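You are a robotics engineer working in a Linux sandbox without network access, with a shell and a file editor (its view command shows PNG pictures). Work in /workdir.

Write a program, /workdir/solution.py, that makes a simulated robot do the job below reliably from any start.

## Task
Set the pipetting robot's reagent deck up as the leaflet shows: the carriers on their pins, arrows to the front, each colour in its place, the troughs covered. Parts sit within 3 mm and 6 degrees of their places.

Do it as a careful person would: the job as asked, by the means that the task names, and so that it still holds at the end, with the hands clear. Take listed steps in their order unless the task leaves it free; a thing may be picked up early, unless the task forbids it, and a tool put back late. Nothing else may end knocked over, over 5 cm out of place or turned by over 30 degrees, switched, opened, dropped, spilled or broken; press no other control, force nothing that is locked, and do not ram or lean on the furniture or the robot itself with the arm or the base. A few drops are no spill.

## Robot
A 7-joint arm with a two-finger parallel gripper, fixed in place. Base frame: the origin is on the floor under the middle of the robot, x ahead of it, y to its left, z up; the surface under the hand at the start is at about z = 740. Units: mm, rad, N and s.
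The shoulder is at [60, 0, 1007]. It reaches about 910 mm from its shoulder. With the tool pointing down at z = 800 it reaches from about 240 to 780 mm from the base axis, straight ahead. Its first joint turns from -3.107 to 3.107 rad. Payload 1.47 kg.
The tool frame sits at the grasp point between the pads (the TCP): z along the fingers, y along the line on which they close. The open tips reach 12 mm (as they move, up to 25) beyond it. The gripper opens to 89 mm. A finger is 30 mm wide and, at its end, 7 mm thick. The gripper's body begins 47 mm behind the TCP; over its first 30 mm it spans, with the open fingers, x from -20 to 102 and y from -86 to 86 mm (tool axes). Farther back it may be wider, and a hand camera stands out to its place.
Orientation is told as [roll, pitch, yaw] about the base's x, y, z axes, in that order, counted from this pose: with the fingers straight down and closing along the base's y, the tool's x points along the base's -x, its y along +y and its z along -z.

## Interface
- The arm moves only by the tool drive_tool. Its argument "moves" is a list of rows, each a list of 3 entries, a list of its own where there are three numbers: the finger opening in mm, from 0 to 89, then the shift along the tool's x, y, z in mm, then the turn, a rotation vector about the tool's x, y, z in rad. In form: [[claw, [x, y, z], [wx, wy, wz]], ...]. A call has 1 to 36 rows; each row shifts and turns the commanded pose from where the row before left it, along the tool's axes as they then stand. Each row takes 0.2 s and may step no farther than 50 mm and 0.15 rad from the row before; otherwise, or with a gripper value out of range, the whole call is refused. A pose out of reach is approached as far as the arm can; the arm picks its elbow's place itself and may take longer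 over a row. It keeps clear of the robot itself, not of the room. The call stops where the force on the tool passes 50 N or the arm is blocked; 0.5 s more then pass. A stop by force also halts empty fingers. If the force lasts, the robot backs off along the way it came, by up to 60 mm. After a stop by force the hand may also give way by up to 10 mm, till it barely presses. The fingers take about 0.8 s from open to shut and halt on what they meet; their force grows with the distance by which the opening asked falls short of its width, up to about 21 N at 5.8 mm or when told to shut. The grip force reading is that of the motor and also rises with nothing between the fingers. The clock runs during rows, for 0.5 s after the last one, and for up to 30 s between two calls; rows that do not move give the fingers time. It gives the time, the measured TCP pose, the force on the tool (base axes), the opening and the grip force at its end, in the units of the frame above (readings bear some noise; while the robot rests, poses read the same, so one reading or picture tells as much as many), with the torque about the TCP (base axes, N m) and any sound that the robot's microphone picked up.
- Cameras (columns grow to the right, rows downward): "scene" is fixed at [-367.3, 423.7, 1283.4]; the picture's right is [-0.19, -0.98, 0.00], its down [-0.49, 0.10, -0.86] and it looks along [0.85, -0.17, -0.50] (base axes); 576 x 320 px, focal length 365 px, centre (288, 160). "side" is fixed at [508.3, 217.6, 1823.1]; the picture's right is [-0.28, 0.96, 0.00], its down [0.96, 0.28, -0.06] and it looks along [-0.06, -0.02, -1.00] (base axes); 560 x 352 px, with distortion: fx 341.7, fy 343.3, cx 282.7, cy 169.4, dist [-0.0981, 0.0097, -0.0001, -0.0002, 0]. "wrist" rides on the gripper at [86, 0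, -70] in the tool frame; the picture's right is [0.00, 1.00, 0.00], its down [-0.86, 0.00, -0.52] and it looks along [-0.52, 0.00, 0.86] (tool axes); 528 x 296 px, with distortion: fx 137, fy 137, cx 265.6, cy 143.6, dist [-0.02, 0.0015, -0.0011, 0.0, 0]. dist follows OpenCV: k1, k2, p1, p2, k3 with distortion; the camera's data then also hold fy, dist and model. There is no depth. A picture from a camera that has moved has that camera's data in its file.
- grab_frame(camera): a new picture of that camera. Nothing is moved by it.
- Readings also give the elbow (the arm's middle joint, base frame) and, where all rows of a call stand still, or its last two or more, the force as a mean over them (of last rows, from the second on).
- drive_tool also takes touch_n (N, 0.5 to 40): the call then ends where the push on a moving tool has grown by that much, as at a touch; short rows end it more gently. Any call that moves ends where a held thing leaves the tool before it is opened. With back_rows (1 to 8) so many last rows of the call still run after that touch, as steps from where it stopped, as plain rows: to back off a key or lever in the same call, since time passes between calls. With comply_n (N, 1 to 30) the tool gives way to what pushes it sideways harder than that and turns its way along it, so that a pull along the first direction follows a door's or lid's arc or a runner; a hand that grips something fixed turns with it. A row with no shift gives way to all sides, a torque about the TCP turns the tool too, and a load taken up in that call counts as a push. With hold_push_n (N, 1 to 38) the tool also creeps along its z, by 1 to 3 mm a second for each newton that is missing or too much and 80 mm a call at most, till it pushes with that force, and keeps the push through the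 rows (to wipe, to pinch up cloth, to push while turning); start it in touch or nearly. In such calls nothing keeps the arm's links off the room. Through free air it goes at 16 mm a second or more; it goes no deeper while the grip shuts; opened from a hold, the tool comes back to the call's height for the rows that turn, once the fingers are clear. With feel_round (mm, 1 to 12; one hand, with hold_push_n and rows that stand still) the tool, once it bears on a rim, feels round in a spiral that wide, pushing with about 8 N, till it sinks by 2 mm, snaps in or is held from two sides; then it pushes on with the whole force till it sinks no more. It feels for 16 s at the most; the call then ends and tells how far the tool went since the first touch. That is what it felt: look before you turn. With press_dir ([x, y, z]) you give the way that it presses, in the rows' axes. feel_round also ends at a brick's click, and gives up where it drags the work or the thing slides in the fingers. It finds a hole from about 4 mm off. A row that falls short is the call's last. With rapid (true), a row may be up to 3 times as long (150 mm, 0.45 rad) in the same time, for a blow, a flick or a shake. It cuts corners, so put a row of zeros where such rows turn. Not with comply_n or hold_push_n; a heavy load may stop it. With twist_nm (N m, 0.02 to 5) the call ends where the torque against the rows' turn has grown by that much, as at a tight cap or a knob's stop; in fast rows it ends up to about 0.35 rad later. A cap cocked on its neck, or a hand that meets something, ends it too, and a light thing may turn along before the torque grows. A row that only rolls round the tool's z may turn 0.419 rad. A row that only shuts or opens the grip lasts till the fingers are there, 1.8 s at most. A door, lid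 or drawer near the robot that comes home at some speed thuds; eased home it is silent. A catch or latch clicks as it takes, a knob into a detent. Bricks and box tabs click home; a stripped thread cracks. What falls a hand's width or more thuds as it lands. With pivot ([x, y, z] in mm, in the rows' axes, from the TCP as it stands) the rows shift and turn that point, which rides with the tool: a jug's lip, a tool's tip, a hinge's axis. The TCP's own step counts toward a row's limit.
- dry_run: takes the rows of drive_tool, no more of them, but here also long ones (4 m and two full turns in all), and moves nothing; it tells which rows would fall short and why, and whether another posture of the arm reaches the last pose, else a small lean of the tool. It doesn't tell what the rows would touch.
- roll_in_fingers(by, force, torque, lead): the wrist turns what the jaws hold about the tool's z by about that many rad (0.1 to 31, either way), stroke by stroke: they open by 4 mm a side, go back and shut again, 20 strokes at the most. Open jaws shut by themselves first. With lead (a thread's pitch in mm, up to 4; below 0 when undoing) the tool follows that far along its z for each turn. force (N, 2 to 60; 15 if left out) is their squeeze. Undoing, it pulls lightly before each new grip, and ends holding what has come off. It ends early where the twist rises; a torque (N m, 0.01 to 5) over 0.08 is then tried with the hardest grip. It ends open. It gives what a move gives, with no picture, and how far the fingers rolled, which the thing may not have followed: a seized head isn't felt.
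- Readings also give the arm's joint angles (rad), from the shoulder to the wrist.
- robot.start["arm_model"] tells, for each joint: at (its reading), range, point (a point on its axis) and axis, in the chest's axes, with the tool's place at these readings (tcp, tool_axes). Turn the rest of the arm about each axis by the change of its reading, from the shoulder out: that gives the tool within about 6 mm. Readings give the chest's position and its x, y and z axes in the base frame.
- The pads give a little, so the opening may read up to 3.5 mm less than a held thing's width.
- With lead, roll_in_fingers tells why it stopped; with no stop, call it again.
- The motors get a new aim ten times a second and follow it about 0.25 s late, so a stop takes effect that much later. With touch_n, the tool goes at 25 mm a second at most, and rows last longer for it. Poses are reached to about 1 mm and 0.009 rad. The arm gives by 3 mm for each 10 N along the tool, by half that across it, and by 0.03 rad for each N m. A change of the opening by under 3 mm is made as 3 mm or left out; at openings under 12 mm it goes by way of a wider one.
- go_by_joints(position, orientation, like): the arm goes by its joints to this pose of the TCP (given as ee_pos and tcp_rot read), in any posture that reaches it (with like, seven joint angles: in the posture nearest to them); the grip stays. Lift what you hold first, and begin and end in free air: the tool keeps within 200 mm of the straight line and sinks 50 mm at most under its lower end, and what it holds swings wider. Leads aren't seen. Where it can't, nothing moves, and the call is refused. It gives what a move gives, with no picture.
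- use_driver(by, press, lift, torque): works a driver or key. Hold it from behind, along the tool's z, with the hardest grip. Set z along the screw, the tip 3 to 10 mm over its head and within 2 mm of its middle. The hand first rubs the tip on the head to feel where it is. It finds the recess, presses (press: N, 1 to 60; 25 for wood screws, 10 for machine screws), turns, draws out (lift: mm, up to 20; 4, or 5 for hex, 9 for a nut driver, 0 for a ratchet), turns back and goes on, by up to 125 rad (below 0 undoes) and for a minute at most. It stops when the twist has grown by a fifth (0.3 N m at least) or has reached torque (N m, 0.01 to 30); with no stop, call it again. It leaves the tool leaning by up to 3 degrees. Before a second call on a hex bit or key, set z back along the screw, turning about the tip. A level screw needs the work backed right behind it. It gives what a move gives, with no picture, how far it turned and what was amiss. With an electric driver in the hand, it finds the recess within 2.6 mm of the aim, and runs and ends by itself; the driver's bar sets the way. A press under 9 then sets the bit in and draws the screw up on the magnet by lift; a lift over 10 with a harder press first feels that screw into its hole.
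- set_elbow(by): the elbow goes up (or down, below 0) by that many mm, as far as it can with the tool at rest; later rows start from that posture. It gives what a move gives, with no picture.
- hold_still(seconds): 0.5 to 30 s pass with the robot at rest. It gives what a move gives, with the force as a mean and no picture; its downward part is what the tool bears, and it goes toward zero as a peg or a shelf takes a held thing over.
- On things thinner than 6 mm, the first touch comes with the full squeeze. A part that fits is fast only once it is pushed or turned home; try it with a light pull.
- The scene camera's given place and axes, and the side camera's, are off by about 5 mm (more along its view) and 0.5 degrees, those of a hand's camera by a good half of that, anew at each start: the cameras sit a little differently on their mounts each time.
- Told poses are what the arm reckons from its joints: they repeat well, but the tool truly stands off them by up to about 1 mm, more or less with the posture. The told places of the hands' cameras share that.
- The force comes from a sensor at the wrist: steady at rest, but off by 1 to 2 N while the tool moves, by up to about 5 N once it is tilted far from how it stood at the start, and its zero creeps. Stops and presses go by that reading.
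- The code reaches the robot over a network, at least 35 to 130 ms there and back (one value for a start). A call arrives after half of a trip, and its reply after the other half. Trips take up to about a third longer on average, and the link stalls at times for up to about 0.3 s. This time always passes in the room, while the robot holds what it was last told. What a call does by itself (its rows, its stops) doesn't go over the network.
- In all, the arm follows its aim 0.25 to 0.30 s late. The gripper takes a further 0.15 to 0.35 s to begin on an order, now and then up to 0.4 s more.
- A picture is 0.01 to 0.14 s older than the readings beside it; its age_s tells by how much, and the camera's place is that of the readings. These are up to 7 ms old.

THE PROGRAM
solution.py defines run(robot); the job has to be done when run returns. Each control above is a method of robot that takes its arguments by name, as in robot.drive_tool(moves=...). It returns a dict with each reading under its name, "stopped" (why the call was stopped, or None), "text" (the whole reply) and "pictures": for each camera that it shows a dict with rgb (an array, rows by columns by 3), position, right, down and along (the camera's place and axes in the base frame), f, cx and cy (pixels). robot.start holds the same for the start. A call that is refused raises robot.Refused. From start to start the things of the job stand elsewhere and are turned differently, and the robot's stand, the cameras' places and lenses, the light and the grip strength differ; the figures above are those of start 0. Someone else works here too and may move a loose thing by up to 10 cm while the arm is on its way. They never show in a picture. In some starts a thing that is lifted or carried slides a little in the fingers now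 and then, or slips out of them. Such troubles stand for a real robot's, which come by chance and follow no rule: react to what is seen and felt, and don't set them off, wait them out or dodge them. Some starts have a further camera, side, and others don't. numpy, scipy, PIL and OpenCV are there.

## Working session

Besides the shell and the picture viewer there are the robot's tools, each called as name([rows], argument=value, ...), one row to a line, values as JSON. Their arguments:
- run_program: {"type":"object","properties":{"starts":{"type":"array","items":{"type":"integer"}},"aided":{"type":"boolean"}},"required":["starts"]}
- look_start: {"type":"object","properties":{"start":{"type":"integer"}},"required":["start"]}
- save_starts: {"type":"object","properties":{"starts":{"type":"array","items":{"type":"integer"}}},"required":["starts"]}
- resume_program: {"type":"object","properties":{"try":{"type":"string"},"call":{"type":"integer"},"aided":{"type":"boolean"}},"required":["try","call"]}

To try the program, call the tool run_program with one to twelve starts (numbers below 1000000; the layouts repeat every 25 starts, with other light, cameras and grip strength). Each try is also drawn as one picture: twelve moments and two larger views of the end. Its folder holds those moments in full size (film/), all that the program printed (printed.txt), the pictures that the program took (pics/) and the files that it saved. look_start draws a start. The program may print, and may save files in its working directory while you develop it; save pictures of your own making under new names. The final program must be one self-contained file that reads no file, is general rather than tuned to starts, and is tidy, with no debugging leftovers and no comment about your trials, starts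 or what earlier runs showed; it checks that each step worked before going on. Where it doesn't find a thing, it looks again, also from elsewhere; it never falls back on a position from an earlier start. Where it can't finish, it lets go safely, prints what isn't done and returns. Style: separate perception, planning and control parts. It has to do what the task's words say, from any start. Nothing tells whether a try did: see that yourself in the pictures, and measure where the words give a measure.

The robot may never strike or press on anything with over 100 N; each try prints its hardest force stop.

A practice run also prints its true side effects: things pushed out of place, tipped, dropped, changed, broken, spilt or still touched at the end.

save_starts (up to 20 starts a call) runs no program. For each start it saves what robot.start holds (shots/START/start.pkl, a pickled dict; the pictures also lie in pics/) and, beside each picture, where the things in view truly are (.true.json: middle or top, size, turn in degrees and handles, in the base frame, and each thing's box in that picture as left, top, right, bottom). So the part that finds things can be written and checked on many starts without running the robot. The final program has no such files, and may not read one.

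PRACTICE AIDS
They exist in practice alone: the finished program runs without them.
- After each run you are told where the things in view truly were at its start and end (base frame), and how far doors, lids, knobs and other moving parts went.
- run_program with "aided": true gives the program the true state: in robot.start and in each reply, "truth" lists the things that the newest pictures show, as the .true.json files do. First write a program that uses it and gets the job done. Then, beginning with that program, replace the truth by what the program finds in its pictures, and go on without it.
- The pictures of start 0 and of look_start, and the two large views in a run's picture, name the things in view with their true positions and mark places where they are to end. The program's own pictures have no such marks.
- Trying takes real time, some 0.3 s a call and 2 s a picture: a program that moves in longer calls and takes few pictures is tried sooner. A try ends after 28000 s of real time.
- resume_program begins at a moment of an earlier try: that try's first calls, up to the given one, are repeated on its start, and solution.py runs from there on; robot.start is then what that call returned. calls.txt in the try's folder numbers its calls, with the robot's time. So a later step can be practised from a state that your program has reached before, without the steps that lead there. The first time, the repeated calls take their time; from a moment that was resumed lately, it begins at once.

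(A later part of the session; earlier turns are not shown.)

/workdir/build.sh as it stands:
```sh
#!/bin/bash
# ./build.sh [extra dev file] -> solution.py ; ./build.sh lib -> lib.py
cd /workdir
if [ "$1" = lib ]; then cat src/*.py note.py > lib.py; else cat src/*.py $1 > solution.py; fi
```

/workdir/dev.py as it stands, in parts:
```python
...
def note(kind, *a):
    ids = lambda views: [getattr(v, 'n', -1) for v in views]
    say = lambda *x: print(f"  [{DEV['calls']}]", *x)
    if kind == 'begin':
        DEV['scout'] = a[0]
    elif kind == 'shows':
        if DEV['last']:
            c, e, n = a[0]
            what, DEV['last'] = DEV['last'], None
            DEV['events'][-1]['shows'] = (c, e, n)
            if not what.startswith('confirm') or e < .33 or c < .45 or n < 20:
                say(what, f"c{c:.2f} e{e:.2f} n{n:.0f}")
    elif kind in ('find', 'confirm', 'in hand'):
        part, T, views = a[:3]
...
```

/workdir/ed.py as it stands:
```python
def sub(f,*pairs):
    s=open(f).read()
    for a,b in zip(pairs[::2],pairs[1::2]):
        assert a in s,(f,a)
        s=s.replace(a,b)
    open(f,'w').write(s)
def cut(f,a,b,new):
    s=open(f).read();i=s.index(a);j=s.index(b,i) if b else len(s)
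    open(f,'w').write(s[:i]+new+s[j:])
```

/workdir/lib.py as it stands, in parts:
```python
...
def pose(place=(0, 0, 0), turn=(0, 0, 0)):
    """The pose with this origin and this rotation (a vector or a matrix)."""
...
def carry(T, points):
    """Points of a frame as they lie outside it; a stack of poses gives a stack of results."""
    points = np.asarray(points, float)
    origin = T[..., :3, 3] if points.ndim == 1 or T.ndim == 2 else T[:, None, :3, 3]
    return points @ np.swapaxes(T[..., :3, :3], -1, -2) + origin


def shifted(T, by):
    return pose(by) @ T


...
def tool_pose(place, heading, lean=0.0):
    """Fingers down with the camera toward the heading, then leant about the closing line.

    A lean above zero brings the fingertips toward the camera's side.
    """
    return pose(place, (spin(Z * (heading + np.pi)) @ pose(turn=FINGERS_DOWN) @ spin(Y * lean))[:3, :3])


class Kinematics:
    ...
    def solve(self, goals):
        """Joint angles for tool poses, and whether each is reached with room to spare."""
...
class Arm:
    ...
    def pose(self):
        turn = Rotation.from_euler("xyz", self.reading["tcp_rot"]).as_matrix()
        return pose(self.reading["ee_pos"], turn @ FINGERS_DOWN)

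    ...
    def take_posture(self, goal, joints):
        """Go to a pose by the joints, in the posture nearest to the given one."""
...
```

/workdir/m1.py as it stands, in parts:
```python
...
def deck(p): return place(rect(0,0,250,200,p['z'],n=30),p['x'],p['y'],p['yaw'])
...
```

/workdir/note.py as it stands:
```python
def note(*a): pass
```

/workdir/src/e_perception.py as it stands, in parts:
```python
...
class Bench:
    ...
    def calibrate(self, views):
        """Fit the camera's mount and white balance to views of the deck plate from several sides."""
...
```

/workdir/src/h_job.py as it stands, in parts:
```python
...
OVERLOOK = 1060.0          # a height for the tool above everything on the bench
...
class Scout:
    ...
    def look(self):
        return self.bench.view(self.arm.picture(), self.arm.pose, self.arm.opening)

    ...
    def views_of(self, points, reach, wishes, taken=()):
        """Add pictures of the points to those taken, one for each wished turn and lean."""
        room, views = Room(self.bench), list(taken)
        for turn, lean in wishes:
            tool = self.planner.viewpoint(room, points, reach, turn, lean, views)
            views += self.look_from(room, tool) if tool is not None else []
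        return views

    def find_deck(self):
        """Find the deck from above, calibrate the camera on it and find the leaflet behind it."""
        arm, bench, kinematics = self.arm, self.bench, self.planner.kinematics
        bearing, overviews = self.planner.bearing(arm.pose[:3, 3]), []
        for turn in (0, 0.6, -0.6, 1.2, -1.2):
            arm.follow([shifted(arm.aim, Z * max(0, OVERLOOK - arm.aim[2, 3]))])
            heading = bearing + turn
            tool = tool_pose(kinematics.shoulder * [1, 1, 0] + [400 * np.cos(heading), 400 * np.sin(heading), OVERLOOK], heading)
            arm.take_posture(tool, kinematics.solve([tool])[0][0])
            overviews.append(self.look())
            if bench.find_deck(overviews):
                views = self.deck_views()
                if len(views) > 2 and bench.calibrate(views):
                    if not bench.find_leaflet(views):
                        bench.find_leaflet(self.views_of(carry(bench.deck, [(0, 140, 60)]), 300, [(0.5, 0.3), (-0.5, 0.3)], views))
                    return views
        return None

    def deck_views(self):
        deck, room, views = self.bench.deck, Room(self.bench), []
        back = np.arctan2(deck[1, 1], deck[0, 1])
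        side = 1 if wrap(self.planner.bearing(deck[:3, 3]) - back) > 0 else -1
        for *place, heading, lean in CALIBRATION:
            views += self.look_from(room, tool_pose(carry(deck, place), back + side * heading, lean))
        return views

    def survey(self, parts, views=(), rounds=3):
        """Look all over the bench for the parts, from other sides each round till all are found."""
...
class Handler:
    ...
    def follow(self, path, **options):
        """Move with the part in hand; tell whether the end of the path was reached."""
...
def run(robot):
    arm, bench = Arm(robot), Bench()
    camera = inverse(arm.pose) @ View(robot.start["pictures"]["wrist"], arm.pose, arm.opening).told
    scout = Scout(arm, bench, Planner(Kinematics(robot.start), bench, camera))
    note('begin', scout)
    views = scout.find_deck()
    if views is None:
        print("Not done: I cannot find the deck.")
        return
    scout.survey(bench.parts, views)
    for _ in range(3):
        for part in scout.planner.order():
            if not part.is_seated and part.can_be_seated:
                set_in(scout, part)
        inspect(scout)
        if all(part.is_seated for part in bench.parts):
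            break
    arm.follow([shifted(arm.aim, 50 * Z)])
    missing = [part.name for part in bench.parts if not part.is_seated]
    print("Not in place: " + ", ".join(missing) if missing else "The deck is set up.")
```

```bash
cd /workdir && export OMP_NUM_THREADS=1 OPENBLAS_NUM_THREADS=1 && python - <<'E'
from ed import *
cut('src/h_job.py','    def find_deck(self):','    def deck_views(self):','''    def overview(self, heading, radius, lean):
        """A view from high over the bench, in a direction and at a distance from the shoulder."""
        arm, kinematics = self.arm, self.planner.kinematics
        arm.follow([shifted(arm.aim, Z * max(0, OVERLOOK - arm.aim[2, 3]))])
        place = kinematics.shoulder[:2] + radius * np.array([np.cos(heading), np.sin(heading)])
        tool = tool_pose((*place, OVERLOOK), heading, lean)
        arm.take_posture(tool, kinematics.solve([tool])[0][0])
        return self.look()

    def find_deck(self):
        """Find the deck from above, and once more from nearer; give the views that calibrate the camera."""
        bench, overviews = self.bench, []
        bearing = self.planner.bearing(self.arm.pose[:3, 3])
        for turn in (0, 0.6, -0.6, 1.2, -1.2):
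            overviews.append(self.overview(bearing + turn, 400, 0.2))
            if bench.find_deck(overviews):
                overviews.append(self.overview(self.planner.bearing(bench.deck[:3, 3]), 340, 0.45))
                views = self.deck_views() if bench.find_deck(overviews) else []
                if len(views) > 2 and bench.calibrate(views):
                    return views
        return None

    def find_leaflet(self, views):
        if not self.bench.find_leaflet(views):
            spot = carry(self.bench.deck, [(0, 140, 60)])
            self.bench.find_leaflet(self.views_of(spot, 300, [(0.5, 0.3), (-0.5, 0.3)], views))

''')
sub('src/h_job.py','''    scout.survey(bench.parts, views)
''','''    scout.find_leaflet(views)
    scout.survey(bench.parts, views)
''')
sub('dev.py','''    elif kind == 'shows':''','''    elif kind == 'standing':
        i = np.argmax(a[0] * a[1])
        say('standing', *[round(float(x[i]), 2) for x in a])
    elif kind == 'shows':''')
E
./build.sh dev.py; python -c "import solution"
```

```text
(no output)
```

run_program(starts=[233,210,212,213,214], aided=true)

```text
start 233: the program ran to its end; ended at 819 s after 358 calls; force stops 0; side effects: none; picture: runs/015_start233/film.png
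truly, at the start (base frame, mm): deck plate middle [385.0, 357.0, 761.0], turned -45.0 degrees; trough carrier middle [127.0, 615.0, 758.0], turned -45.0 degrees; vial carrier middle [182.0, 560.0, 758.0], turned -45.0 degrees; tip carrier middle [264.0, 523.0, 758.0], turned 128.0 degrees; reagent trough middle [559.0, 283.0, 768.0], turned -45.0 degrees; trough lid middle [752.0, 218.0, 751.0], turned 32.0 degrees; reagent trough middle [601.0, 240.0, 768.0], turned -45.0 degrees; trough lid middle [664.0, 213.0, 759.0], turned -174.0 degrees; dye vial middle [341.0, 174.0, 769.0], turned -158.0 degrees; dye vial middle [559.0, 100.0, 777.0], turned 125.0 degrees; dye vial middle [687.0, 286.0, 769.0], turned -169.0 degrees; dye vial middle [622.0, -2.0, 769.0], turned 87.0 degrees; pipette tip rack middle [682.0, 122.0, 771.0], turned 43.0 degrees; used tip cup middle [766.0, 312.0, 767.0], turned 12.0 degrees; deck kit board middle [375.0, 346.0, 752.0], turned -45.0 degrees; deck leaflet middle [569.0, 572.0, 873.0], turned -48.0 degrees
truly, at the end (base frame, mm): deck plate middle [385.0, 357.0, 761.0], turned -45.0 degrees; trough carrier middle [328.0, 416.0, 773.0], turned -45.0 degrees; vial carrier middle [386.0, 357.0, 773.0], turned -45.0 degrees; tip carrier middle [444.0, 299.0, 773.0], turned -45.0 degrees; reagent trough middle [304.0, 391.0, 788.0], turned -45.0 degrees; trough lid middle [304.0, 391.0, 812.0], turned 135.0 degrees; reagent trough middle [353.0, 441.0, 788.0], turned -45.0 degrees; trough lid middle [353.0, 441.0, 812.0], turned 135.0 degrees; dye vial middle [348.0, 320.0, 797.0], turned -137.0 degrees; dye vial middle [373.0, 345.0, 797.0], turned 162.0 degrees; dye vial middle [399.0, 371.0, 797.0], turned -150.0 degrees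; dye vial middle [424.0, 396.0, 797.0], turned 103.0 degrees; pipette tip rack middle [420.0, 275.0, 791.0], turned 135.0 degrees; used tip cup middle [473.0, 327.0, 795.0], turned 31.0 degrees; deck kit board middle [375.0, 346.0, 752.0], turned -45.0 degrees; deck leaflet middle [569.0, 572.0, 873.0], turned -48.0 degrees
[253] green vial: things have moved; [358] The deck is set up.
rss 526 calls 358 pics 113 cpu 120 sim 819.0 j3 -0.43 0.42

start 210: the program ran to its end; ended at 794 s after 345 calls; force stops 0; side effects: none; picture: runs/015_start210/film.png
truly, at the start (base frame, mm): deck plate middle [385.0, 286.0, 761.0], turned -45.0 degrees; trough carrier middle [130.0, 567.0, 758.0], turned -51.0 degrees; vial carrier middle [182.0, 489.0, 758.0], turned -45.0 degrees; tip carrier middle [245.0, 426.0, 758.0], turned -45.0 degrees; reagent trough middle [552.0, 231.0, 768.0], turned -51.0 degrees; trough lid middle [716.0, 54.0, 759.0], turned -3.0 degrees; reagent trough middle [601.0, 170.0, 768.0], turned -45.0 degrees; trough lid middle [495.0, 144.0, 759.0], turned -150.0 degrees; dye vial middle [606.0, -47.0, 777.0], turned -23.0 degrees; dye vial middle [548.0, -76.0, 777.0], turned -91.0 degrees; dye vial middle [571.0, 79.0, 777.0], turned 153.0 degrees; dye vial middle [493.0, -67.0, 769.0], turned -59.0 degrees; pipette tip rack middle [739.0, 208.0, 763.0], turned -104.0 degrees; used tip cup middle [634.0, 18.0, 775.0], turned 141.0 degrees; deck kit board middle [375.0, 276.0, 752.0], turned -45.0 degrees
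truly, at the end (base frame, mm): deck plate middle [385.0, 286.0, 761.0], turned -45.0 degrees; trough carrier middle [327.0, 345.0, 773.0], turned -45.0 degrees; vial carrier middle [386.0, 287.0, 773.0], turned -45.0 degrees; tip carrier middle [444.0, 229.0, 773.0], turned -45.0 degrees; reagent trough middle [304.0, 320.0, 788.0], turned -45.0 degrees; trough lid middle [304.0, 321.0, 812.0], turned -45.0 degrees; reagent trough middle [353.0, 370.0, 788.0], turned -45.0 degrees; trough lid middle [353.0, 370.0, 812.0], turned -45.0 degrees; dye vial middle [348.0, 249.0, 797.0], turned 32.0 degrees; dye vial middle [374.0, 274.0, 797.0], turned -44.0 degrees; dye vial middle [399.0, 299.0, 797.0], turned -170.0 degrees; dye vial middle [425.0, 324.0, 797.0], turned 0.0 degrees; pipette tip rack middle [420.0, 205.0, 791.0], turned 135.0 degrees; used tip cup middle [473.0, 257.0, 795.0], turned 161.0 degrees; deck kit board middle [375.0, 276.0, 752.0], turned -45.0 degrees; deck leaflet middle [574.0, 502.0, 873.0], turned -48.0 degrees
[345] The deck is set up.
rss 521 calls 345 pics 110 cpu 110 sim 794.0 j3 -0.44 0.48

start 212: the program ran to its end; ended at 967 s after 388 calls; force stops 0; side effects: none; picture: runs/015_start212/film.png
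truly, at the start (base frame, mm): deck plate middle [491.0, 322.0, 761.0], turned -45.0 degrees; trough carrier middle [230.0, 613.0, 758.0], turned 129.0 degrees; vial carrier middle [289.0, 525.0, 758.0], turned -45.0 degrees; tip carrier middle [351.0, 462.0, 758.0], turned -45.0 degrees; reagent trough middle [665.0, 247.0, 768.0], turned -45.0 degrees; trough lid middle [384.0, 208.0, 758.0], turned 135.0 degrees; reagent trough middle [723.0, 189.0, 768.0], turned 114.0 degrees; trough lid middle [703.0, 79.0, 759.0], turned -166.0 degrees; dye vial middle [844.0, 110.0, 777.0], turned -28.0 degrees; dye vial middle [489.0, 122.0, 777.0], turned -166.0 degrees; dye vial middle [795.0, 59.0, 777.0], turned 43.0 degrees; dye vial middle [614.0, -54.0, 769.0], turned 113.0 degrees; pipette tip rack middle [831.0, 186.0, 768.0], turned -6.0 degrees; used tip cup middle [756.0, -21.0, 771.0], turned -10.0 degrees; deck kit board middle [481.0, 311.0, 752.0], turned -45.0 degrees
truly, at the end (base frame, mm): deck plate middle [491.0, 322.0, 761.0], turned -45.0 degrees; trough carrier middle [433.0, 379.0, 773.0], turned -45.0 degrees; vial carrier middle [492.0, 322.0, 773.0], turned -45.0 degrees; tip carrier middle [549.0, 263.0, 773.0], turned -45.0 degrees; reagent trough middle [409.0, 355.0, 788.0], turned -45.0 degrees; trough lid middle [458.0, 403.0, 812.0], turned 135.0 degrees; reagent trough middle [458.0, 403.0, 788.0], turned 135.0 degrees; trough lid middle [409.0, 356.0, 812.0], turned -45.0 degrees; dye vial middle [454.0, 284.0, 797.0], turned -158.0 degrees; dye vial middle [479.0, 309.0, 797.0], turned -138.0 degrees; dye vial middle [505.0, 335.0, 797.0], turned 91.0 degrees; dye vial middle [531.0, 360.0, 797.0], turned 165.0 degrees; pipette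 tip rack middle [526.0, 239.0, 791.0], turned -45.0 degrees; used tip cup middle [578.0, 292.0, 795.0], turned 36.0 degrees; deck kit board middle [481.0, 311.0, 752.0], turned -45.0 degrees; deck leaflet middle [686.0, 532.0, 873.0], turned -55.0 degrees
[121] white trough: it slipped out of the fingers; [355] tip rack: it slipped out of the fingers; [388] The deck is set up.
rss 536 calls 388 pics 118 cpu 140 sim 967.4 j3 -0.46 0.58

start 213: the program ran to its end; ended at 796 s after 349 calls; force stops 0; side effects: none; picture: runs/015_start213/film.png
truly, at the start (base frame, mm): deck plate middle [425.0, -170.0, 761.0], turned -90.0 degrees; trough carrier middle [425.0, 195.0, 758.0], turned -90.0 degrees; vial carrier middle [425.0, 117.0, 758.0], turned -90.0 degrees; tip carrier middle [464.0, 21.0, 758.0], turned -88.0 degrees; reagent trough middle [495.0, -345.0, 768.0], turned -90.0 degrees; trough lid middle [402.0, -371.0, 759.0], turned -22.0 degrees; reagent trough middle [497.0, -456.0, 768.0], turned 89.0 degrees; trough lid middle [418.0, -450.0, 759.0], turned -141.0 degrees; dye vial middle [501.0, -574.0, 777.0], turned -124.0 degrees; dye vial middle [254.0, -263.0, 769.0], turned -174.0 degrees; dye vial middle [311.0, -574.0, 777.0], turned -32.0 degrees; dye vial middle [247.0, -418.0, 769.0], turned -32.0 degrees; pipette tip rack middle [600.0, -540.0, 763.0], turned 64.0 degrees; used tip cup middle [371.0, -549.0, 775.0], turned -87.0 degrees; draining peg middle [311.0, -710.0, 793.0], turned -90.0 degrees
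truly, at the end (base frame, mm): deck plate middle [425.0, -170.0, 761.0], turned -90.0 degrees; trough carrier middle [425.0, -88.0, 773.0], turned -90.0 degrees; vial carrier middle [425.0, -170.0, 773.0], turned -90.0 degrees; tip carrier middle [425.0, -252.0, 773.0], turned -90.0 degrees; reagent trough middle [391.0, -89.0, 788.0], turned -90.0 degrees; trough lid middle [392.0, -88.0, 812.0], turned 90.0 degrees; reagent trough middle [461.0, -88.0, 788.0], turned 90.0 degrees; trough lid middle [462.0, -88.0, 812.0], turned -90.0 degrees; dye vial middle [372.0, -171.0, 797.0], turned 125.0 degrees; dye vial middle [408.0, -170.0, 797.0], turned -129.0 degrees; dye vial middle [444.0, -170.0, 797.0], turned -37.0 degrees; dye vial middle [480.0, -170.0, 797.0], turned 38.0 degrees; pipette tip rack middle [391.0, -252.0, 791.0], turned 90.0 degrees; used tip cup middle [466.0, -252.0, 795.0], turned -60.0 degrees; deck kit board middle [410.0, -170.0, 752.0], turned -90.0 degrees; deck leaflet middle [711.0, -189.0, 873.0], turned -80.0 degrees
[348] The deck is set up.
rss 523 calls 348 pics 110 cpu 117 sim 795.7 j3 -0.44 0.46

start 214: the program ran to its end; ended at 883 s after 349 calls; force stops 0; side effects: none; picture: runs/015_start214/film.png
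truly, at the start (base frame, mm): deck plate middle [491.0, 180.0, 761.0], turned -45.0 degrees; trough carrier middle [233.0, 438.0, 758.0], turned -45.0 degrees; vial carrier middle [289.0, 383.0, 758.0], turned -45.0 degrees; tip carrier middle [373.0, 337.0, 758.0], turned 122.0 degrees; reagent trough middle [665.0, 106.0, 768.0], turned -45.0 degrees; trough lid middle [672.0, -35.0, 759.0], turned 165.0 degrees; reagent trough middle [707.0, 64.0, 768.0], turned -45.0 degrees; trough lid middle [434.0, 30.0, 759.0], turned -161.0 degrees; dye vial middle [562.0, -6.0, 777.0], turned -13.0 degrees; dye vial middle [793.0, -88.0, 777.0], turned -46.0 degrees; dye vial middle [698.0, -98.0, 777.0], turned 140.0 degrees; dye vial middle [472.0, -57.0, 769.0], turned -74.0 degrees; pipette tip rack middle [817.0, 104.0, 763.0], turned -141.0 degrees; used tip cup middle [677.0, -139.0, 775.0], turned 135.0 degrees; deck kit board middle [481.0, 170.0, 752.0], turned -45.0 degrees; deck leaflet middle [676.0, 394.0, 873.0], turned -44.0 degrees
truly, at the end (base frame, mm): deck plate middle [492.0, 180.0, 761.0], turned -45.0 degrees; trough carrier middle [433.0, 238.0, 773.0], turned -45.0 degrees; vial carrier middle [492.0, 180.0, 773.0], turned -45.0 degrees; tip carrier middle [549.0, 122.0, 773.0], turned -45.0 degrees; reagent trough middle [409.0, 214.0, 788.0], turned -45.0 degrees; trough lid middle [459.0, 264.0, 812.0], turned 135.0 degrees; reagent trough middle [458.0, 263.0, 788.0], turned -45.0 degrees; trough lid middle [409.0, 214.0, 812.0], turned -45.0 degrees; dye vial middle [454.0, 142.0, 797.0], turned 1.0 degrees; dye vial middle [480.0, 167.0, 797.0], turned 2.0 degrees; dye vial middle [505.0, 193.0, 797.0], turned 116.0 degrees; dye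 vial middle [531.0, 218.0, 797.0], turned -18.0 degrees; pipette tip rack middle [525.0, 98.0, 791.0], turned 135.0 degrees; used tip cup middle [577.0, 150.0, 795.0], turned 163.0 degrees; deck kit board middle [481.0, 170.0, 752.0], turned -45.0 degrees; deck leaflet middle [676.0, 394.0, 873.0], turned -44.0 degrees
[349] The deck is set up.
rss 527 calls 349 pics 110 cpu 121 sim 882.5 j3 -0.64 0.44
```

```bash
cd /workdir && python sm.py 015
```

```text
===== runs/015_start210/dev.txt
  [3] standing 0.76 0.43 280.0
  [6] standing 0.82 0.48 311.0
  [16] standing 0.92 0.56 75.0
  [156] confirm used tip cup v[51, 52] @[366. -15.  35.] ERR [-10.9 -54.6  -0.4] yaw 0 tilt 0/0 c0.02 e0.02 n76
  [156] NEIGHBOUR used tip cup 53.7
The deck is set up.
===== runs/015_start212/dev.txt
  [3] standing 0.76 0.49 278.0
  [6] standing 0.79 0.46 316.0
  [16] standing 0.92 0.56 70.0
  [119] STOPPED drive_tool: stopped in row 4: the held thing left the tool; the commanded pose is  | f [0.4, 0.0, 0.1] w 0.0 j [0.552, 0.644, -0.133, 1.403, 0.089, 1.096, -0.387]
white trough: it slipped out of the fingers
  [150] find brown trough v[48, 49] @[259.  69.  29.] ERR [2.1 0.2 2.3] yaw 0 tilt 0/0 c0.81 e0.62 n91
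  [160] in hand brown trough v[52] @[-82.  34.  89.] ERR [0.8 0.7 1.1] yaw 0 tilt 3/3 slid [-0.5 -0.2  3.6] -0.054 [2.8 2.8 4.4 2.5 2.8 4.6 2.6] c0.82 e0.51 n26
  [161] lowered short 12.3 f [0.6, -0.1, -0.3] stopped in row 13: the force on the tool changed by as much
  [162] felt short -0.5 f [5.4, -2.4, 7.9] None
  [164] SHORT by [ 4.41 -1.72  5.79] [ 0.   -0.01 -0.  ] j [ 0.81  0.34 -0.    1.89 -0.01  0.86  0.02]
  [185] lowered short 4.9 f [0.5, -0.3, 0.7] stopped in row 16: the force on the tool changed by as much
  [186] felt short -0.9 f [-5.4, 6.1, 6.6] None
  [188] SHORT by [-2.68  4.82  4.19] [ 0.02  0.01 -0.  ] j [ 0.83  0.17 -0.06  2.04  0.01  0.93 -0.02]
  [208] in hand lid of the brown trough v[66] @[-82.  34. 115.] ERR [ 0.3 -0.2  1.5] yaw 0 tilt 5/2 slid [-1.3 -0.2  1.1] -0.093 [1.8 1.8 2.2 2.2 2.6 2.5 1.6] c0.71 e0.41 n24
  [209] lowered short 6.2 f [0.8, -0.2, 1.0] stopped in row 16: the force on the tool changed by as much
  [210] felt short 1.4 f [-0.2, 5.7, 7.3] None
  [212] SHORT by [-1.09  4.85  4.67] [ 0.01  0.   -0.  ] j [ 0.84  0.58 -0.08  1.41  0.03  1.34 -0.02]
  [223] find red vial v[69, 70] @[400.  98.  38.] ERR [ 1.7 -0.4  3.1] yaw -0 tilt 0/0 c0.82 e0.61 n62
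  [230] find red vial v[72] @[401.  97.  38.] ERR [ 1.7 -0.8  3.1] yaw -0 tilt 0/0 c0.44 e0.49 n55
  [271] find green vial v[83, 84] @[401.  27.  38.] ERR [1.4 0.2 3.1] yaw 0 tilt 0/0 c0.82 e0.55 n62
  [271] find used tip cup v[83] @[432. -58.  31.] ERR [ 1.9 -1.8  1.9] yaw 0 tilt 156/15 c0.91 e0.38 n44
  [271] find tip rack v[84] @[336. 143.  29.] ERR [1.2 0.4 2.9] yaw 1 tilt 9/8 c0.60 e0.25 n48
  [342] find tip rack v[104, 105] @[337. 144.  30.] ERR [2.1 0.6 3.2] yaw 0 tilt 8/8 c0.94 e0.55 n64
  [353] STOPPED drive_tool: stopped in row 23: the held thing left the tool; the commanded pose is | f [1.0, -0.2, 0.5] w 22.9 j [0.33, 0.595, -0.075, 1.403, 0.257, 1.258, -0.182]
tip rack: it slipped out of the fingers
  [361] find tip rack v[108, 109] @[190.  46.  31.] ERR [1.4 0.2 2.1] yaw 1 tilt 0/0 home -0.00 free 1.84 c0.66 e0.40 n38
  [372] lowered short 14.9 f [1.0, -0.3, 0.9] stopped in row 14: the force on the tool changed by as much
  [373] STOPPED drive_tool: stopped in row 4: it sank and bears again, or is held from two sides;  | f [0.9, -0.5, 1.1] w 44.1 j [0.504, 0.379, -0.028, 2.012, 0.003, 0.745, -0.309]
  [373] felt short 0.0 f [0.9, -0.5, 1.1] stopped in row 4: it sank and bears again, or is held from t
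The deck is set up.
===== runs/015_start213/dev.txt
  [3] standing 0.69 0.39 234.0
  [5] standing 0.77 0.47 234.0
  [15] standing 0.92 0.59 71.0
  [166] in hand lid of the white trough v[55] @[-82. -35. 116.] ERR [-1.  -0.1 -2.1] yaw -0 tilt 0/0 slid [-0.1 -0.  -0.1] -0.000 [2.7 2.7 2.7 2.7 3.1 3.2 2.7] c0.75 e0.35 n26
  [189] in hand lid of the brown trough v[62] @[-82.  34. 117.] ERR [-0.6 -0.5 -2.2] yaw -0 tilt 0/1 slid [-0.5 -0.  -0.3] -0.000 [3.1 3.1 3.1 3.  3.5 2.6 3.2] c0.74 e0.44 n26
The deck is set up.
===== runs/015_start214/dev.txt
  [3] standing 0.78 0.59 316.0
  [6] standing 0.81 0.64 316.0
  [16] standing 0.85 0.61 75.0
  [121] lowered short 12.7 f [-0.3, 0.2, -0.1] stopped in row 13: the force on the tool changed by as much
  [122] felt short -0.9 f [-1.9, -2.4, 14.2] None
  [124] SHORT by [1.93 0.04 7.1 ] [ 0.01 -0.01 -0.  ] j [ 0.57 -0.07 -0.02  2.42 -0.01  0.79 -0.22]
  [134] find used tip cup v[44, 45] @[357. -95.  36.] ERR [-0.2 -0.1  0.9] yaw 0 tilt 180/0 c0.77 e0.16 n42
  [134] NEIGHBOUR used tip cup 0.0
  [307] lowered short 13.8 f [-0.9, 0.1, 0.6] stopped in row 14: the force on the tool changed by as much
  [308] felt short -1.7 f [-0.3, 0.6, 11.3] None
  [310] SHORT by [1.83 1.71 6.3 ] [ 0.   -0.01  0.  ] j [ 0.02  0.34  0.28  1.91 -0.12  0.91  0.07]
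  [333] lowered short 13.9 f [-0.9, 0.3, 0.8] stopped in row 13: the force on the tool changed by as much
  [334] felt short -1.1 f [0.6, 0.8, 9.7] None
  [336] SHORT by [2.08 1.3  6.13] [ 0.   -0.01 -0.  ] j [ 0.3   0.05  0.02  2.35 -0.4   0.65  1.41]
The deck is set up.
===== runs/015_start233/dev.txt
  [3] standing 0.78 0.58 303.0
  [6] standing 0.82 0.61 316.0
  [16] standing 0.9 0.55 66.0
  [157] plan lid of the white trough seat w26 lean 0.26->0.26 tw 0 grip [ 0.  0. 41.] cost 1.75
  [253] find used tip cup v[81] @[311. 237.  32.] ERR [ 7.5 -7.7  4.5] yaw 0 tilt 29/0 c0.69 e0.43 n71
  [253] NEIGHBOUR used tip cup 11.0
green vial: things have moved
  [259] confirm used tip cup v[83] @[310. 237.  32.] ERR [ 6.8 -6.9  4.5] yaw -0 tilt 29/0 c0.82 e0.15 n72
  [259] NEIGHBOUR used tip cup 11.6
  [263] find used tip cup v[84] @[300. 239.  29.] ERR [1.  2.3 2.2] yaw -0 tilt 8/0 c0.63 e0.51 n67
  [342] lowered short 13.0 f [-0.9, -0.6, 0.2] stopped in row 14: the force on the tool changed by as much
  [343] STOPPED drive_tool: stopped in row 4: it sank and bears again, or is held from two sides;  | f [-0.4, 0.0, 0.4] w 43.9 j [0.763, 0.192, -0.11, 2.292, 0.031, 0.66, -0.152]
  [343] felt short -0.6 f [-0.4, 0.0, 0.4] stopped in row 4: it sank and bears again, or is held from t
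The deck is set up.
```

```bash
cd /workdir && ls && wc -l src/* solution.py && cat build.sh && ls runs | tail -15
```

```text
build.sh
c22.pkl
c3.py
cal.pkl
col.pkl
col.py
col2.pkl
dev.py
dev.txt
ds.py
dv.py
ed.py
exlib.py
k1.py
lf.py
lf2.py
lib.py
m1.py
m2.py
meas.py
note.py
o1.txt
o2.txt
o3_after.txt
o3_before.txt
o9.txt
p1.py
p2.py
p3.py
p4.py
p5.py
p6.py
p7.py
pics
q1.py
q10.py
q11.py
q12.py
q13.py
q14.py
q15.py
q16.py
q17.py
q18.py
q19.py
q2.py
q3.py
q4.py
q5.py
q6.py
q7.py
q8.py
q9.py
r1.py
r2.py
r3.sh
rl.py
runs
shots
sm.py
solution.py
src
src_012
src_013
start0
t1.py
t2.py
t3.py
t4.py
t5.py
t6.py
t7.py
t8.py
t9.py
tab.py
v
x1.py
    19 src/a_head.py
   129 src/b_geom.py
   263 src/c_kit.py
    85 src/d_body.py
   538 src/e_perception.py
   347 src/f_planning.py
    71 src/g_control.py
   333 src/h_job.py
  1907 solution.py
  3692 total
#!/bin/bash
# ./build.sh [extra dev file] -> solution.py ; ./build.sh lib -> lib.py
cd /workdir
if [ "$1" = lib ]; then cat src/*.py note.py > lib.py; else cat src/*.py $1 > solution.py; fi
012_start217
013_start202
013_start209
013_start223
013_start226
014_start204
014_start207
014_start208
014_start211
014_start251
015_start210
015_start212
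015_start213
015_start214
015_start233
```

```bash
cd /workdir && cat src/a_head* src/b_geom* src/c_kit* src/d_body*
```

```text
"""Set up the pipetting robot's reagent deck as its leaflet shows.

The hand camera is calibrated on the deck plate and surveys the bench.  Then each
part in turn is looked at closely, gripped, measured again in the fingers, lowered
into its place under force watch and checked.  A part that lies on its side, upside
down or at the edge of reach is first set down on a free spot and gripped anew.

Sections: geometry, the kit, the robot's body, perception, planning, control, the job.
Units are mm, rad and N.  Poses are 4 x 4 matrices in the robot's base frame.
"""
import copy
import itertools
from dataclasses import dataclass
from functools import cache, cached_property

import cv2
import numpy as np
from scipy.spatial.transform import Rotation


# ======================================================================== geometry

X, Y, Z = np.eye(3)


def pose(place=(0, 0, 0), turn=(0, 0, 0)):
    """The pose with this origin and this rotation (a vector or a matrix)."""
    turn = np.asarray(turn, float)
    out = np.eye(4)
    out[:3, :3] = turn if turn.ndim == 2 else cv2.Rodrigues(turn)[0]
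    out[:3, 3] = place
    return out


def poses(places, turns):
    """A stack of poses from rows of origins and rotation matrices."""
    out = np.tile(np.eye(4), (len(turns), 1, 1))
    out[:, :3, :3], out[:, :3, 3] = turns, places
    return out


def matrices(vectors):
    return Rotation.from_rotvec(vectors).as_matrix()


def spin(vector):
    return pose(turn=vector)


def inverse(T):
    return pose(-T[:3, :3].T @ T[:3, 3], T[:3, :3].T)


def carry(T, points):
    """Points of a frame as they lie outside it; a stack of poses gives a stack of results."""
    points = np.asarray(points, float)
    origin = T[..., :3, 3] if points.ndim == 1 or T.ndim == 2 else T[:, None, :3, 3]
    return points @ np.swapaxes(T[..., :3, :3], -1, -2) + origin


def shifted(T, by):
    return pose(by) @ T


def turn_between(A, B):
    """The rotation vector, in the base's axes, that turns pose A into pose B."""
    return Rotation.from_matrix(B[:3, :3] @ A[:3, :3].T).as_rotvec()


def blend(A, B, share):
    turn = spin(share * turn_between(A, B))[:3, :3]
    return pose(A[:3, 3] + share * (B[:3, 3] - A[:3, 3]), turn @ A[:3, :3])


def norm(vectors):
    return np.linalg.norm(vectors, axis=-1)


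def unit(vectors):
    return vectors / (norm(vectors)[..., None] + 1e-12)


def distance(A, B):
    return norm(A[:3, 3] - B[:3, 3])


def wrap(angle):
    return (angle + np.pi) % (2 * np.pi) - np.pi


def tilt(T):
    """The angle between a pose's z axis and the vertical."""
    return np.arccos(np.clip(T[2, 2], -1, 1))


def in_batches(function, stack, size):
    """Apply a function to a long stack bit by bit, which spares memory."""
    return np.concatenate([function(stack[first:first + size]) for first in range(0, max(1, len(stack)), size)])


class Solid:
    """A box, or a cylinder about its own z, with the given half sizes."""

    def __init__(self, frame, half, is_round=False):
        self.frame, self.half, self.is_round = frame, np.asarray(half, float), is_round
        self.radius = norm(self.half)

    @classmethod
    def between(cls, xs, ys, zs, is_round=False):
        spans = np.array([xs, ys, zs], float)
        return cls(pose(spans.mean(1)), abs(spans[:, 1] - spans[:, 0]) / 2, is_round)

    def moved(self, T):
        return Solid(T @ self.frame, self.half, self.is_round)

    def local(self, points):
        return (points - self.frame[:3, 3]) @ self.frame[:3, :3]

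    def gap(self, points):
        """The signed distance of points from the surface."""
        q = abs(self.local(points))
        if self.is_round:
            q = np.stack([norm(q[..., :2]), q[..., 2]], -1) - self.half[1:]
        else:
            q = q - self.half
        return norm(np.maximum(q, 0)) + np.minimum(q.max(-1), 0)

    def crossing(self, starts, ends, margin=0.0):
        """At which share of the way each line enters the solid, grown by the margin; inf if never."""
        start, half = self.local(starts), self.half + margin
        ray = self.local(ends) - start + 1e-9
        low, high = (-half - start) / ray, (half - start) / ray
        enter, leave = np.minimum(low, high).max(-1), np.maximum(low, high).min(-1)
        if self.is_round:
            a, b, c = ((u[..., :2] * v[..., :2]).sum(-1) for u, v in ((ray, ray), (ray, start), (start, start)))
            root = np.sqrt(np.maximum(b * b - a * (c - half[0] ** 2), 0))
            enter, leave = np.maximum(enter, (-b - root) / a), np.minimum(leave, (-b + root) / a)
        return np.where((enter < leave) & (leave > 0), enter, np.inf)

    def surface(self, step):
        """Points that cover the surface, about a step apart."""
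        ticks = [np.linspace(-1, 1, int(np.ceil(2 * h / step)) + 1) for h in self.half]
        grid = np.stack(np.meshgrid(*ticks), -1).reshape(-1, 3)
        grid = grid[abs(grid).max(1) == 1]
        if self.is_round:
            grid[:, :2] = unit(grid[:, :2]) * abs(grid[:, :2]).max(1, keepdims=True)
        return carry(self.frame, grid * self.half)



# ========================================================================= the kit

TABLE = 740.0                        # the bench top in the base frame
BOARD, PLATE = 8.0, 22.5             # the tops of the kit's board and deck plate above the bench
LANES, PIN = (-82, 0, 82), 76.5      # the pins stand at these x, and at y = -PIN and +PIN
CARRIER, POCKET = 20.0, 15.0         # a carrier's height and the depth of its pockets


def outline(width, length=None, corner=0.0, at=(0, 0)):
    """An anticlockwise rectangle with rounded corners; without a length, a circle."""
    if length is None:
        length, corner = width, width / 2
    angles = (np.arange(24 if corner else 4) + 0.5) * np.pi / (12 if corner else 2)
    out = np.stack([np.cos(angles), np.sin(angles)], 1)
    return at + np.sign(out) * (np.array([width, length]) / 2 - corner) + 1.004 * corner * out


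def at_height(points, z):
    return np.column_stack([points, np.broadcast_to(z, len(points))])


def between(low, high, step):
    """The middles of equal stretches, each about a step long."""
    count = max(1, round((high - low) / step))
    return low + (np.arange(count) + 0.5) * (high - low) / count


def walk(polygon, step):
    """Evenly spaced points round a polygon, and its direction at each."""
    sides = np.roll(polygon, -1, 0) - polygon
    ends = np.cumsum(norm(sides))
    way = between(0, ends[-1], min(step, ends[-1] / 6))
    side = np.searchsorted(ends, way)
    along = unit(sides[side])
    return polygon[side] + sides[side] - (ends[side] - way)[:, None] * along, along


def is_within(polygon, points):
    contour = polygon.astype(np.float32)
    return np.array([cv2.pointPolygonTest(contour, tuple(p[:2]), False) > 0 for p in points], bool)


class Shape:
    """A thing's solids, visible edges and coloured skin.  Its origin is the middle of its foot.

    An edge row holds a point, a direction and the normals of the two faces that meet there.
    Details are edges that help a close fit but are too fine to search by.
    A skin row holds a point and a normal.
    """

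    def __init__(self, step):
        self.step, self.solids, self.skin = step, [], {}
        self.edges = self.details = np.zeros((0, 4, 3))

    def add_edges(self, *columns):
        self.edges = np.vstack([self.edges, np.stack(np.broadcast_arrays(*columns), 1)])

    def add_skin(self, colour, points, normals):
        rows = np.stack(np.broadcast_arrays(points, normals), 1)
        self.skin[colour] = np.vstack([self.skin.get(colour, rows[:0]), rows])

    def blank(self, polygon, z):
        """Take the skin off a patch of a level face."""
        for colour, rows in self.skin.items():
            self.skin[colour] = rows[~(is_within(polygon, rows[:, 0]) & (rows[:, 0, 2] == z))]
        return self

    def prism(self, polygon, bottom, top, colour, rims=(-1, 1)):
        """Add an upright prism; rims names its visible ends, -1 below and 1 above."""
        (x0, y0), (x1, y1) = polygon.min(0), polygon.max(0)
        is_round = len(polygon) > 4 and np.ptp(norm(polygon - polygon.mean(0))) < 0.01
        self.solids.append(Solid.between((x0, x1), (y0, y1), (bottom, top), is_round))
        points, along = walk(polygon, self.step)
        along = at_height(along, 0)
        grid = np.array(list(itertools.product(between(x0, x1, self.step), between(y0, y1, self.step))))
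        self.blank(polygon, bottom)
        for side in rims:
            z = top if side > 0 else bottom
            self.add_edges(at_height(points, z), along, side * Z, np.cross(along, Z))
            self.add_skin(colour, at_height(grid[is_within(polygon, grid)], z), side * Z)
        walls = np.cross(at_height(unit(np.roll(polygon, -1, 0) - polygon), 0), Z)
        for z in between(bottom, top, self.step):
            self.add_edges(at_height(polygon, z), Z, walls, np.roll(walls, 1, 0))
            self.add_skin(colour, at_height(points, z), np.cross(along, Z))
        return self

    def mark(self, polygon, z, side=1, colour=None):
        """Draw an outline on an upper or lower face: a hole's rim or a printed sign."""
        points, along = walk(polygon, self.step)
        self.add_edges(at_height(points, z), at_height(along, 0), side * Z, side * Z)
        self.blank(polygon, z)
        if colour:
            self.add_skin(colour, at_height([polygon.mean(0)], z), side * Z)
        return self

    def moved(self, T):
        out = Shape(self.step)
        out.solids = [solid.moved(T) for solid in self.solids]
        out.edges = self.edges @ T[:3, :3].T
        out.edges[:, 0] += T[:3, 3]
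        for colour, rows in self.skin.items():
            out.add_skin(colour, carry(T, rows[:, 0]), rows[:, 1] @ T[:3, :3].T)
        return out

    def with_edges_along(self, direction):
        out = copy.copy(self)
        edges = np.vstack([self.edges, self.details])
        out.edges = edges[abs(edges[:, 1] @ direction) > 0.6]
        return out

    @cached_property
    def holds(self):
        """The solids by which the thing may be gripped."""
        return self.solids[:1]

    @cached_property
    def hull(self):
        return np.vstack([solid.surface(self.step) for solid in self.solids])

    @cached_property
    def corners(self):
        """Few points that still tell where the shape touches the ground."""
        return np.vstack([solid.surface(max(12, self.size.max() / 8)) for solid in self.solids])

    @cached_property
    def size(self):
        return np.ptp(self.hull, axis=0)

    @cached_property
    def middle(self):
        return self.hull.min(0) + self.size / 2


def carrier_shape(width, colour, ink, pockets):
    shape = Shape(6).prism(outline(width, 174, 4), 0, CARRIER, colour)
    for y, bore in ((-PIN, 6.7), (PIN, 9.7)):
        shape.mark(outline(bore, at=(0, y)), CARRIER).mark(outline(bore, at=(0, y)), 0, -1)
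    for x in (-11, 11):
        shape.mark(np.array([(x - 4.5, -75.3), (x, -84), (x + 4.5, -75.3)]), CARRIER, colour=ink)
    for pocket in pockets:
        shape.mark(pocket, CARRIER)
    return shape


def trough_shape(colour):
    return Shape(5).prism(outline(28, 58), 0, 40, colour).mark(outline(22, 52), 40)


def lid_shape():
    shape = Shape(4).prism(outline(21, 51), 0, 7.5, "orange", rims=(-1,))
    shape.prism(outline(28, 58), 7.5, 10, "orange").prism(outline(12, 26), 10, 23, "orange", rims=(1,))
    shape.holds = shape.solids[1:]
    return shape


def vial_shape(colour):
    shape = Shape(4).prism(outline(14), 0, 2, colour, rims=())
    shape.prism(outline(16), 2, 25, colour, rims=(-1,)).prism(outline(16.2), 25, 35, "white")
    shape.prism(outline(16), 35, 47, colour, rims=()).prism(outline(17.6), 47, 59, colour, rims=(1,))
    shape.holds = [Solid.between((-8.8, 8.8), (-8.8, 8.8), (2, 59), True)]
    return shape


def rack_shape():
    """A block with a field of tips on it; the mouths of the outer ones show well."""
    shape, mouths = Shape(5).prism(outline(44, 58), 0, 35.5, "purple").blank(outline(36, 54), 35.5), Shape(5)
    for spot in itertools.product((-13.5, 13.5), np.linspace(-22.5, 22.5, 6)):
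        mouths.mark(outline(7.4, at=spot), 46).mark(outline(3.3, at=spot), 46)
    shape.solids.append(Solid.between((-17, 17), (-26, 26), (35.5, 46)))
    shape.details = mouths.edges
    return shape


def cup_shape():
    return Shape(5).prism(outline(38), 0, 54, "grey").mark(outline(33.2), 54)


def deck_shape(with_board):
    """The deck plate with its pins and the storage rack beside it; y runs toward the back."""
    shape = Shape(12)
    if with_board:
        shape.prism(outline(820, 270, at=(0, -15)), 0, BOARD, "board", rims=(1,))
    shape.prism(outline(250, 200), BOARD, PLATE - 0.5, "plate", rims=(1,))
    shape.prism(outline(170, 34, 4, at=(249, -110)), BOARD, 24, "white", rims=(1,))
    for x in (181.5, 226.5, 271.5, 316.5):
        shape.mark(outline(17, at=(x, -110)), 24)
    shape.solids += [Solid.between((x - 4, x + 4), (y - 4, y + 4), (BOARD, 35), True)
                     for x in LANES for y in (-PIN, PIN)]
    return shape


def leaflet_shape():
    """A sheet that leans back on a strut; the origin is the middle of its lower edge."""
    shape = Shape(10).prism(outline(420, 297, at=(0, 148.5)), -2, 0, "white", rims=(1,))
    shape = shape.moved(pose((0, 0, 2), X * np.radians(62)))
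    shape.solids += [Solid.between((-210, 210), (0, 193), (0, 3))]
    return shape


UPRIGHT, UPSIDE_DOWN = np.eye(4), spin(Y * np.pi)
ON_SIDE, ON_END = [spin(Y * np.pi / 2), spin(-Y * np.pi / 2)], [spin(X * np.pi / 2), spin(-X * np.pi / 2)]


@dataclass(eq=False)
class Part:
    """A loose part, and its place: on the deck or on the part that bears it."""
    name: str
    shape: Shape
    colour: str
    seat: tuple                     # where its foot belongs, in the frame of what bears it
    bearer: "Part" = None
    symmetry: int = 2               # how many turns about its z axis look alike; 0 if round
    depth: float = POCKET           # how far it sinks into its place
    pose: np.ndarray = None         # where it was last seen or put
    is_seated: bool = False

    @property
    def can_be_seated(self):
        return self.bearer is None or self.bearer.is_seated

    @property
    def middle(self):
        return carry(self.pose, self.shape.middle)

    @property
    def stances(self):
        """The ways in which it can lie on a level top."""
        if self.symmetry == 0:
            return [UPRIGHT, UPSIDE_DOWN, ON_END[0]]
        return [UPRIGHT, UPSIDE_DOWN] + ON_SIDE[::self.symmetry] + ON_END[::self.symmetry]

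    @property
    def flips(self):
        """The half turns that change its looks but hardly its outline."""
        axes = {0: [X], 1: [X, Y, Z], 2: []}[self.symmetry]
        return [pose(self.shape.middle, axis * np.pi) @ pose(-self.shape.middle) for axis in axes]

    @property
    def solids(self):
        return [solid.moved(self.pose) for solid in self.shape.solids]


def leaflet_steps():
    """The parts in the order of the leaflet's steps, each with its place."""
    floor = CARRIER - POCKET
    troughs = {"white": -35, "brown": 35}
    vials = {"red": -54, "yellow": -18, "green": 18, "blue": 54}
    rack_y, cup_y = -34, 40
    kinds = [("trough carrier", 40, "black", "white", [outline(29.3, 59.3, at=(0, y)) for y in troughs.values()]),
             ("vial carrier", 34, "white", "ink", [outline(17, at=(0, y)) for y in vials.values()]),
             ("tip carrier", 56, "teal", "white", [outline(45.3, 59.3, at=(0, rack_y)), outline(39, at=(0, cup_y))])]
    carriers = [Part(name, carrier_shape(width, colour, ink, pockets), colour, (x, 0, PLATE), None, 1, 11)
                for x, (name, width, colour, ink, pockets) in zip(LANES, kinds)]
    troughs = [Part(f"{colour} trough", trough_shape(colour), colour, (0, y, floor), carriers[0])
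               for colour, y in troughs.items()]
    lids = [Part(f"lid of the {trough.name}", lid_shape(), "orange", (0, 0, 32.5), trough, 2, 7.5) for trough in troughs]
    vials = [Part(f"{colour} vial", vial_shape(colour), colour, (0, y, floor), carriers[1], 0)
             for colour, y in vials.items()]
    return carriers + troughs + lids + vials + [
        Part("used tip cup", cup_shape(), "grey", (0, cup_y, floor), carriers[2], 0),
        Part("tip rack", rack_shape(), "purple", (0, rack_y, floor), carriers[2])]

# ================================================================ the robot's body

FULL_OPENING = 89.0
FINGERS_DOWN = np.diag([-1.0, 1.0, -1.0])


def tip_reach(opening):
    """How far the fingertips stand out beyond the TCP; they swing on 55 mm links."""
    return np.sqrt(55.0 ** 2 - (opening / 2 - 9) ** 2) - 30


def finger_solids(opening):
    face, tip = opening / 2, tip_reach(opening)
    links = [(15.5, 0, 7.5, tip - 7, tip), (15.5, 0, 14.3, tip - 38, tip - 7),
             (15.5, 2, 23, tip - 52, tip - 38), (11, 0, 42, -95, tip - 50)]
    return [Solid.between((-x, x), (side * (face + y0), side * (face + y1)), (z0, z1))
            for side in (-1, 1) for x, y0, y1, z0, z1 in links]


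HAND_SOLIDS = [Solid.between((-22, 22), (-53, 53), (-77, -45)),
               Solid.between((-60, 38), (-53, 53), (-150, -77)),
               Solid.between((-46, 46), (-46, 46), (-380, -150), True)]
CAMERA_SOLIDS = [Solid.between((72, 120), (-16, 16), (-106, -58)),
                 Solid.between((38, 80), (-8, 8), (-132, -80))]


def tool_pose(place, heading, lean=0.0):
    """Fingers down with the camera toward the heading, then leant about the closing line.

    A lean above zero brings the fingertips toward the camera's side.
    """
    return pose(place, (spin(Z * (heading + np.pi)) @ pose(turn=FINGERS_DOWN) @ spin(Y * lean))[:3, :3])


class Kinematics:
    """The arm in its plain posture: elbow up, in the plane of shoulder and wrist."""

    FREE, SPARE = [0, 1, 3, 4, 5, 6], np.array([0.1] * 6 + [0.2])

    def __init__(self, start):
        model = start["arm_model"]
        chest = pose(start["chest position"], np.transpose(start["chest axes"]))
        self.at, self.limits = np.array(model["at"]), np.array(model["range"])
        self.points = carry(chest, model["point"])
        self.axes = unit(np.array(model["axis"]) @ chest[:3, :3].T)
        self.tool = chest @ pose(model["tcp"], np.transpose(model["tool_axes"]))
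        self.shoulder = self.points[0]

    def forward(self, joints):
        """Tool poses, and the joints' points and axes, for rows of joint angles."""
        T = np.tile(np.eye(4), (len(joints), 1, 1))
        points, axes = [], []
        for point, axis, angle in zip(self.points, self.axes, (joints - self.at).T):
            points.append(T[:, :3, :3] @ point + T[:, :3, 3])
            axes.append(T[:, :3, :3] @ axis)
            link = np.tile(np.eye(4), (len(joints), 1, 1))
            link[:, :3, :3] = Rotation.from_rotvec(angle[:, None] * axis).as_matrix()
            link[:, :3, 3] = point - link[:, :3, :3] @ point
            T = T @ link
        return T @ self.tool, np.stack(points, 1), np.stack(axes, 1)

    def solve(self, goals):
        """Joint angles for tool poses, and whether each is reached with room to spare."""
        goals = np.asarray(goals)
        wrist = goals[:, :3, 3] - 250 * goals[:, :3, 2] - self.shoulder
        bearing = np.arctan2(wrist[:, 1], wrist[:, 0])
        closing = np.arctan2(-goals[:, 0, 1], goals[:, 1, 1])
        joints = np.tile([0, 0.1, 0, 2.0, 0, 1.1, 0], (len(goals), 1))
        joints[:, 0], joints[:, 6] = bearing, wrap(bearing - closing - np.pi)
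        for _ in range(25):
            T, points, axes = self.forward(joints)
            turn = Rotation.from_matrix(goals[:, :3, :3] @ T[:, :3, :3].transpose(0, 2, 1))
            miss = np.hstack([(goals - T)[:, :3, 3] / 300, turn.as_rotvec()])
            if abs(miss).max() < 1e-3:
                break
            slope = np.dstack([np.cross(axes, T[:, None, :3, 3] - points) / 300, axes])[:, self.FREE]
            step = np.linalg.solve(slope @ slope.transpose(0, 2, 1) + 2e-3 * np.eye(6),
                                   slope @ miss[..., None])[..., 0]
            joints[:, self.FREE] += step / np.maximum(1, abs(step).max(1, keepdims=True) / 0.5)
        joints[:, 6] = wrap(joints[:, 6])
        inside = (joints > self.limits[:, 0] + self.SPARE) & (joints < self.limits[:, 1] - self.SPARE)
        bent = joints[:, 3] > 0.65
        return joints, (abs(miss).max(1) < 5e-3) & inside.all(1) & bent
```

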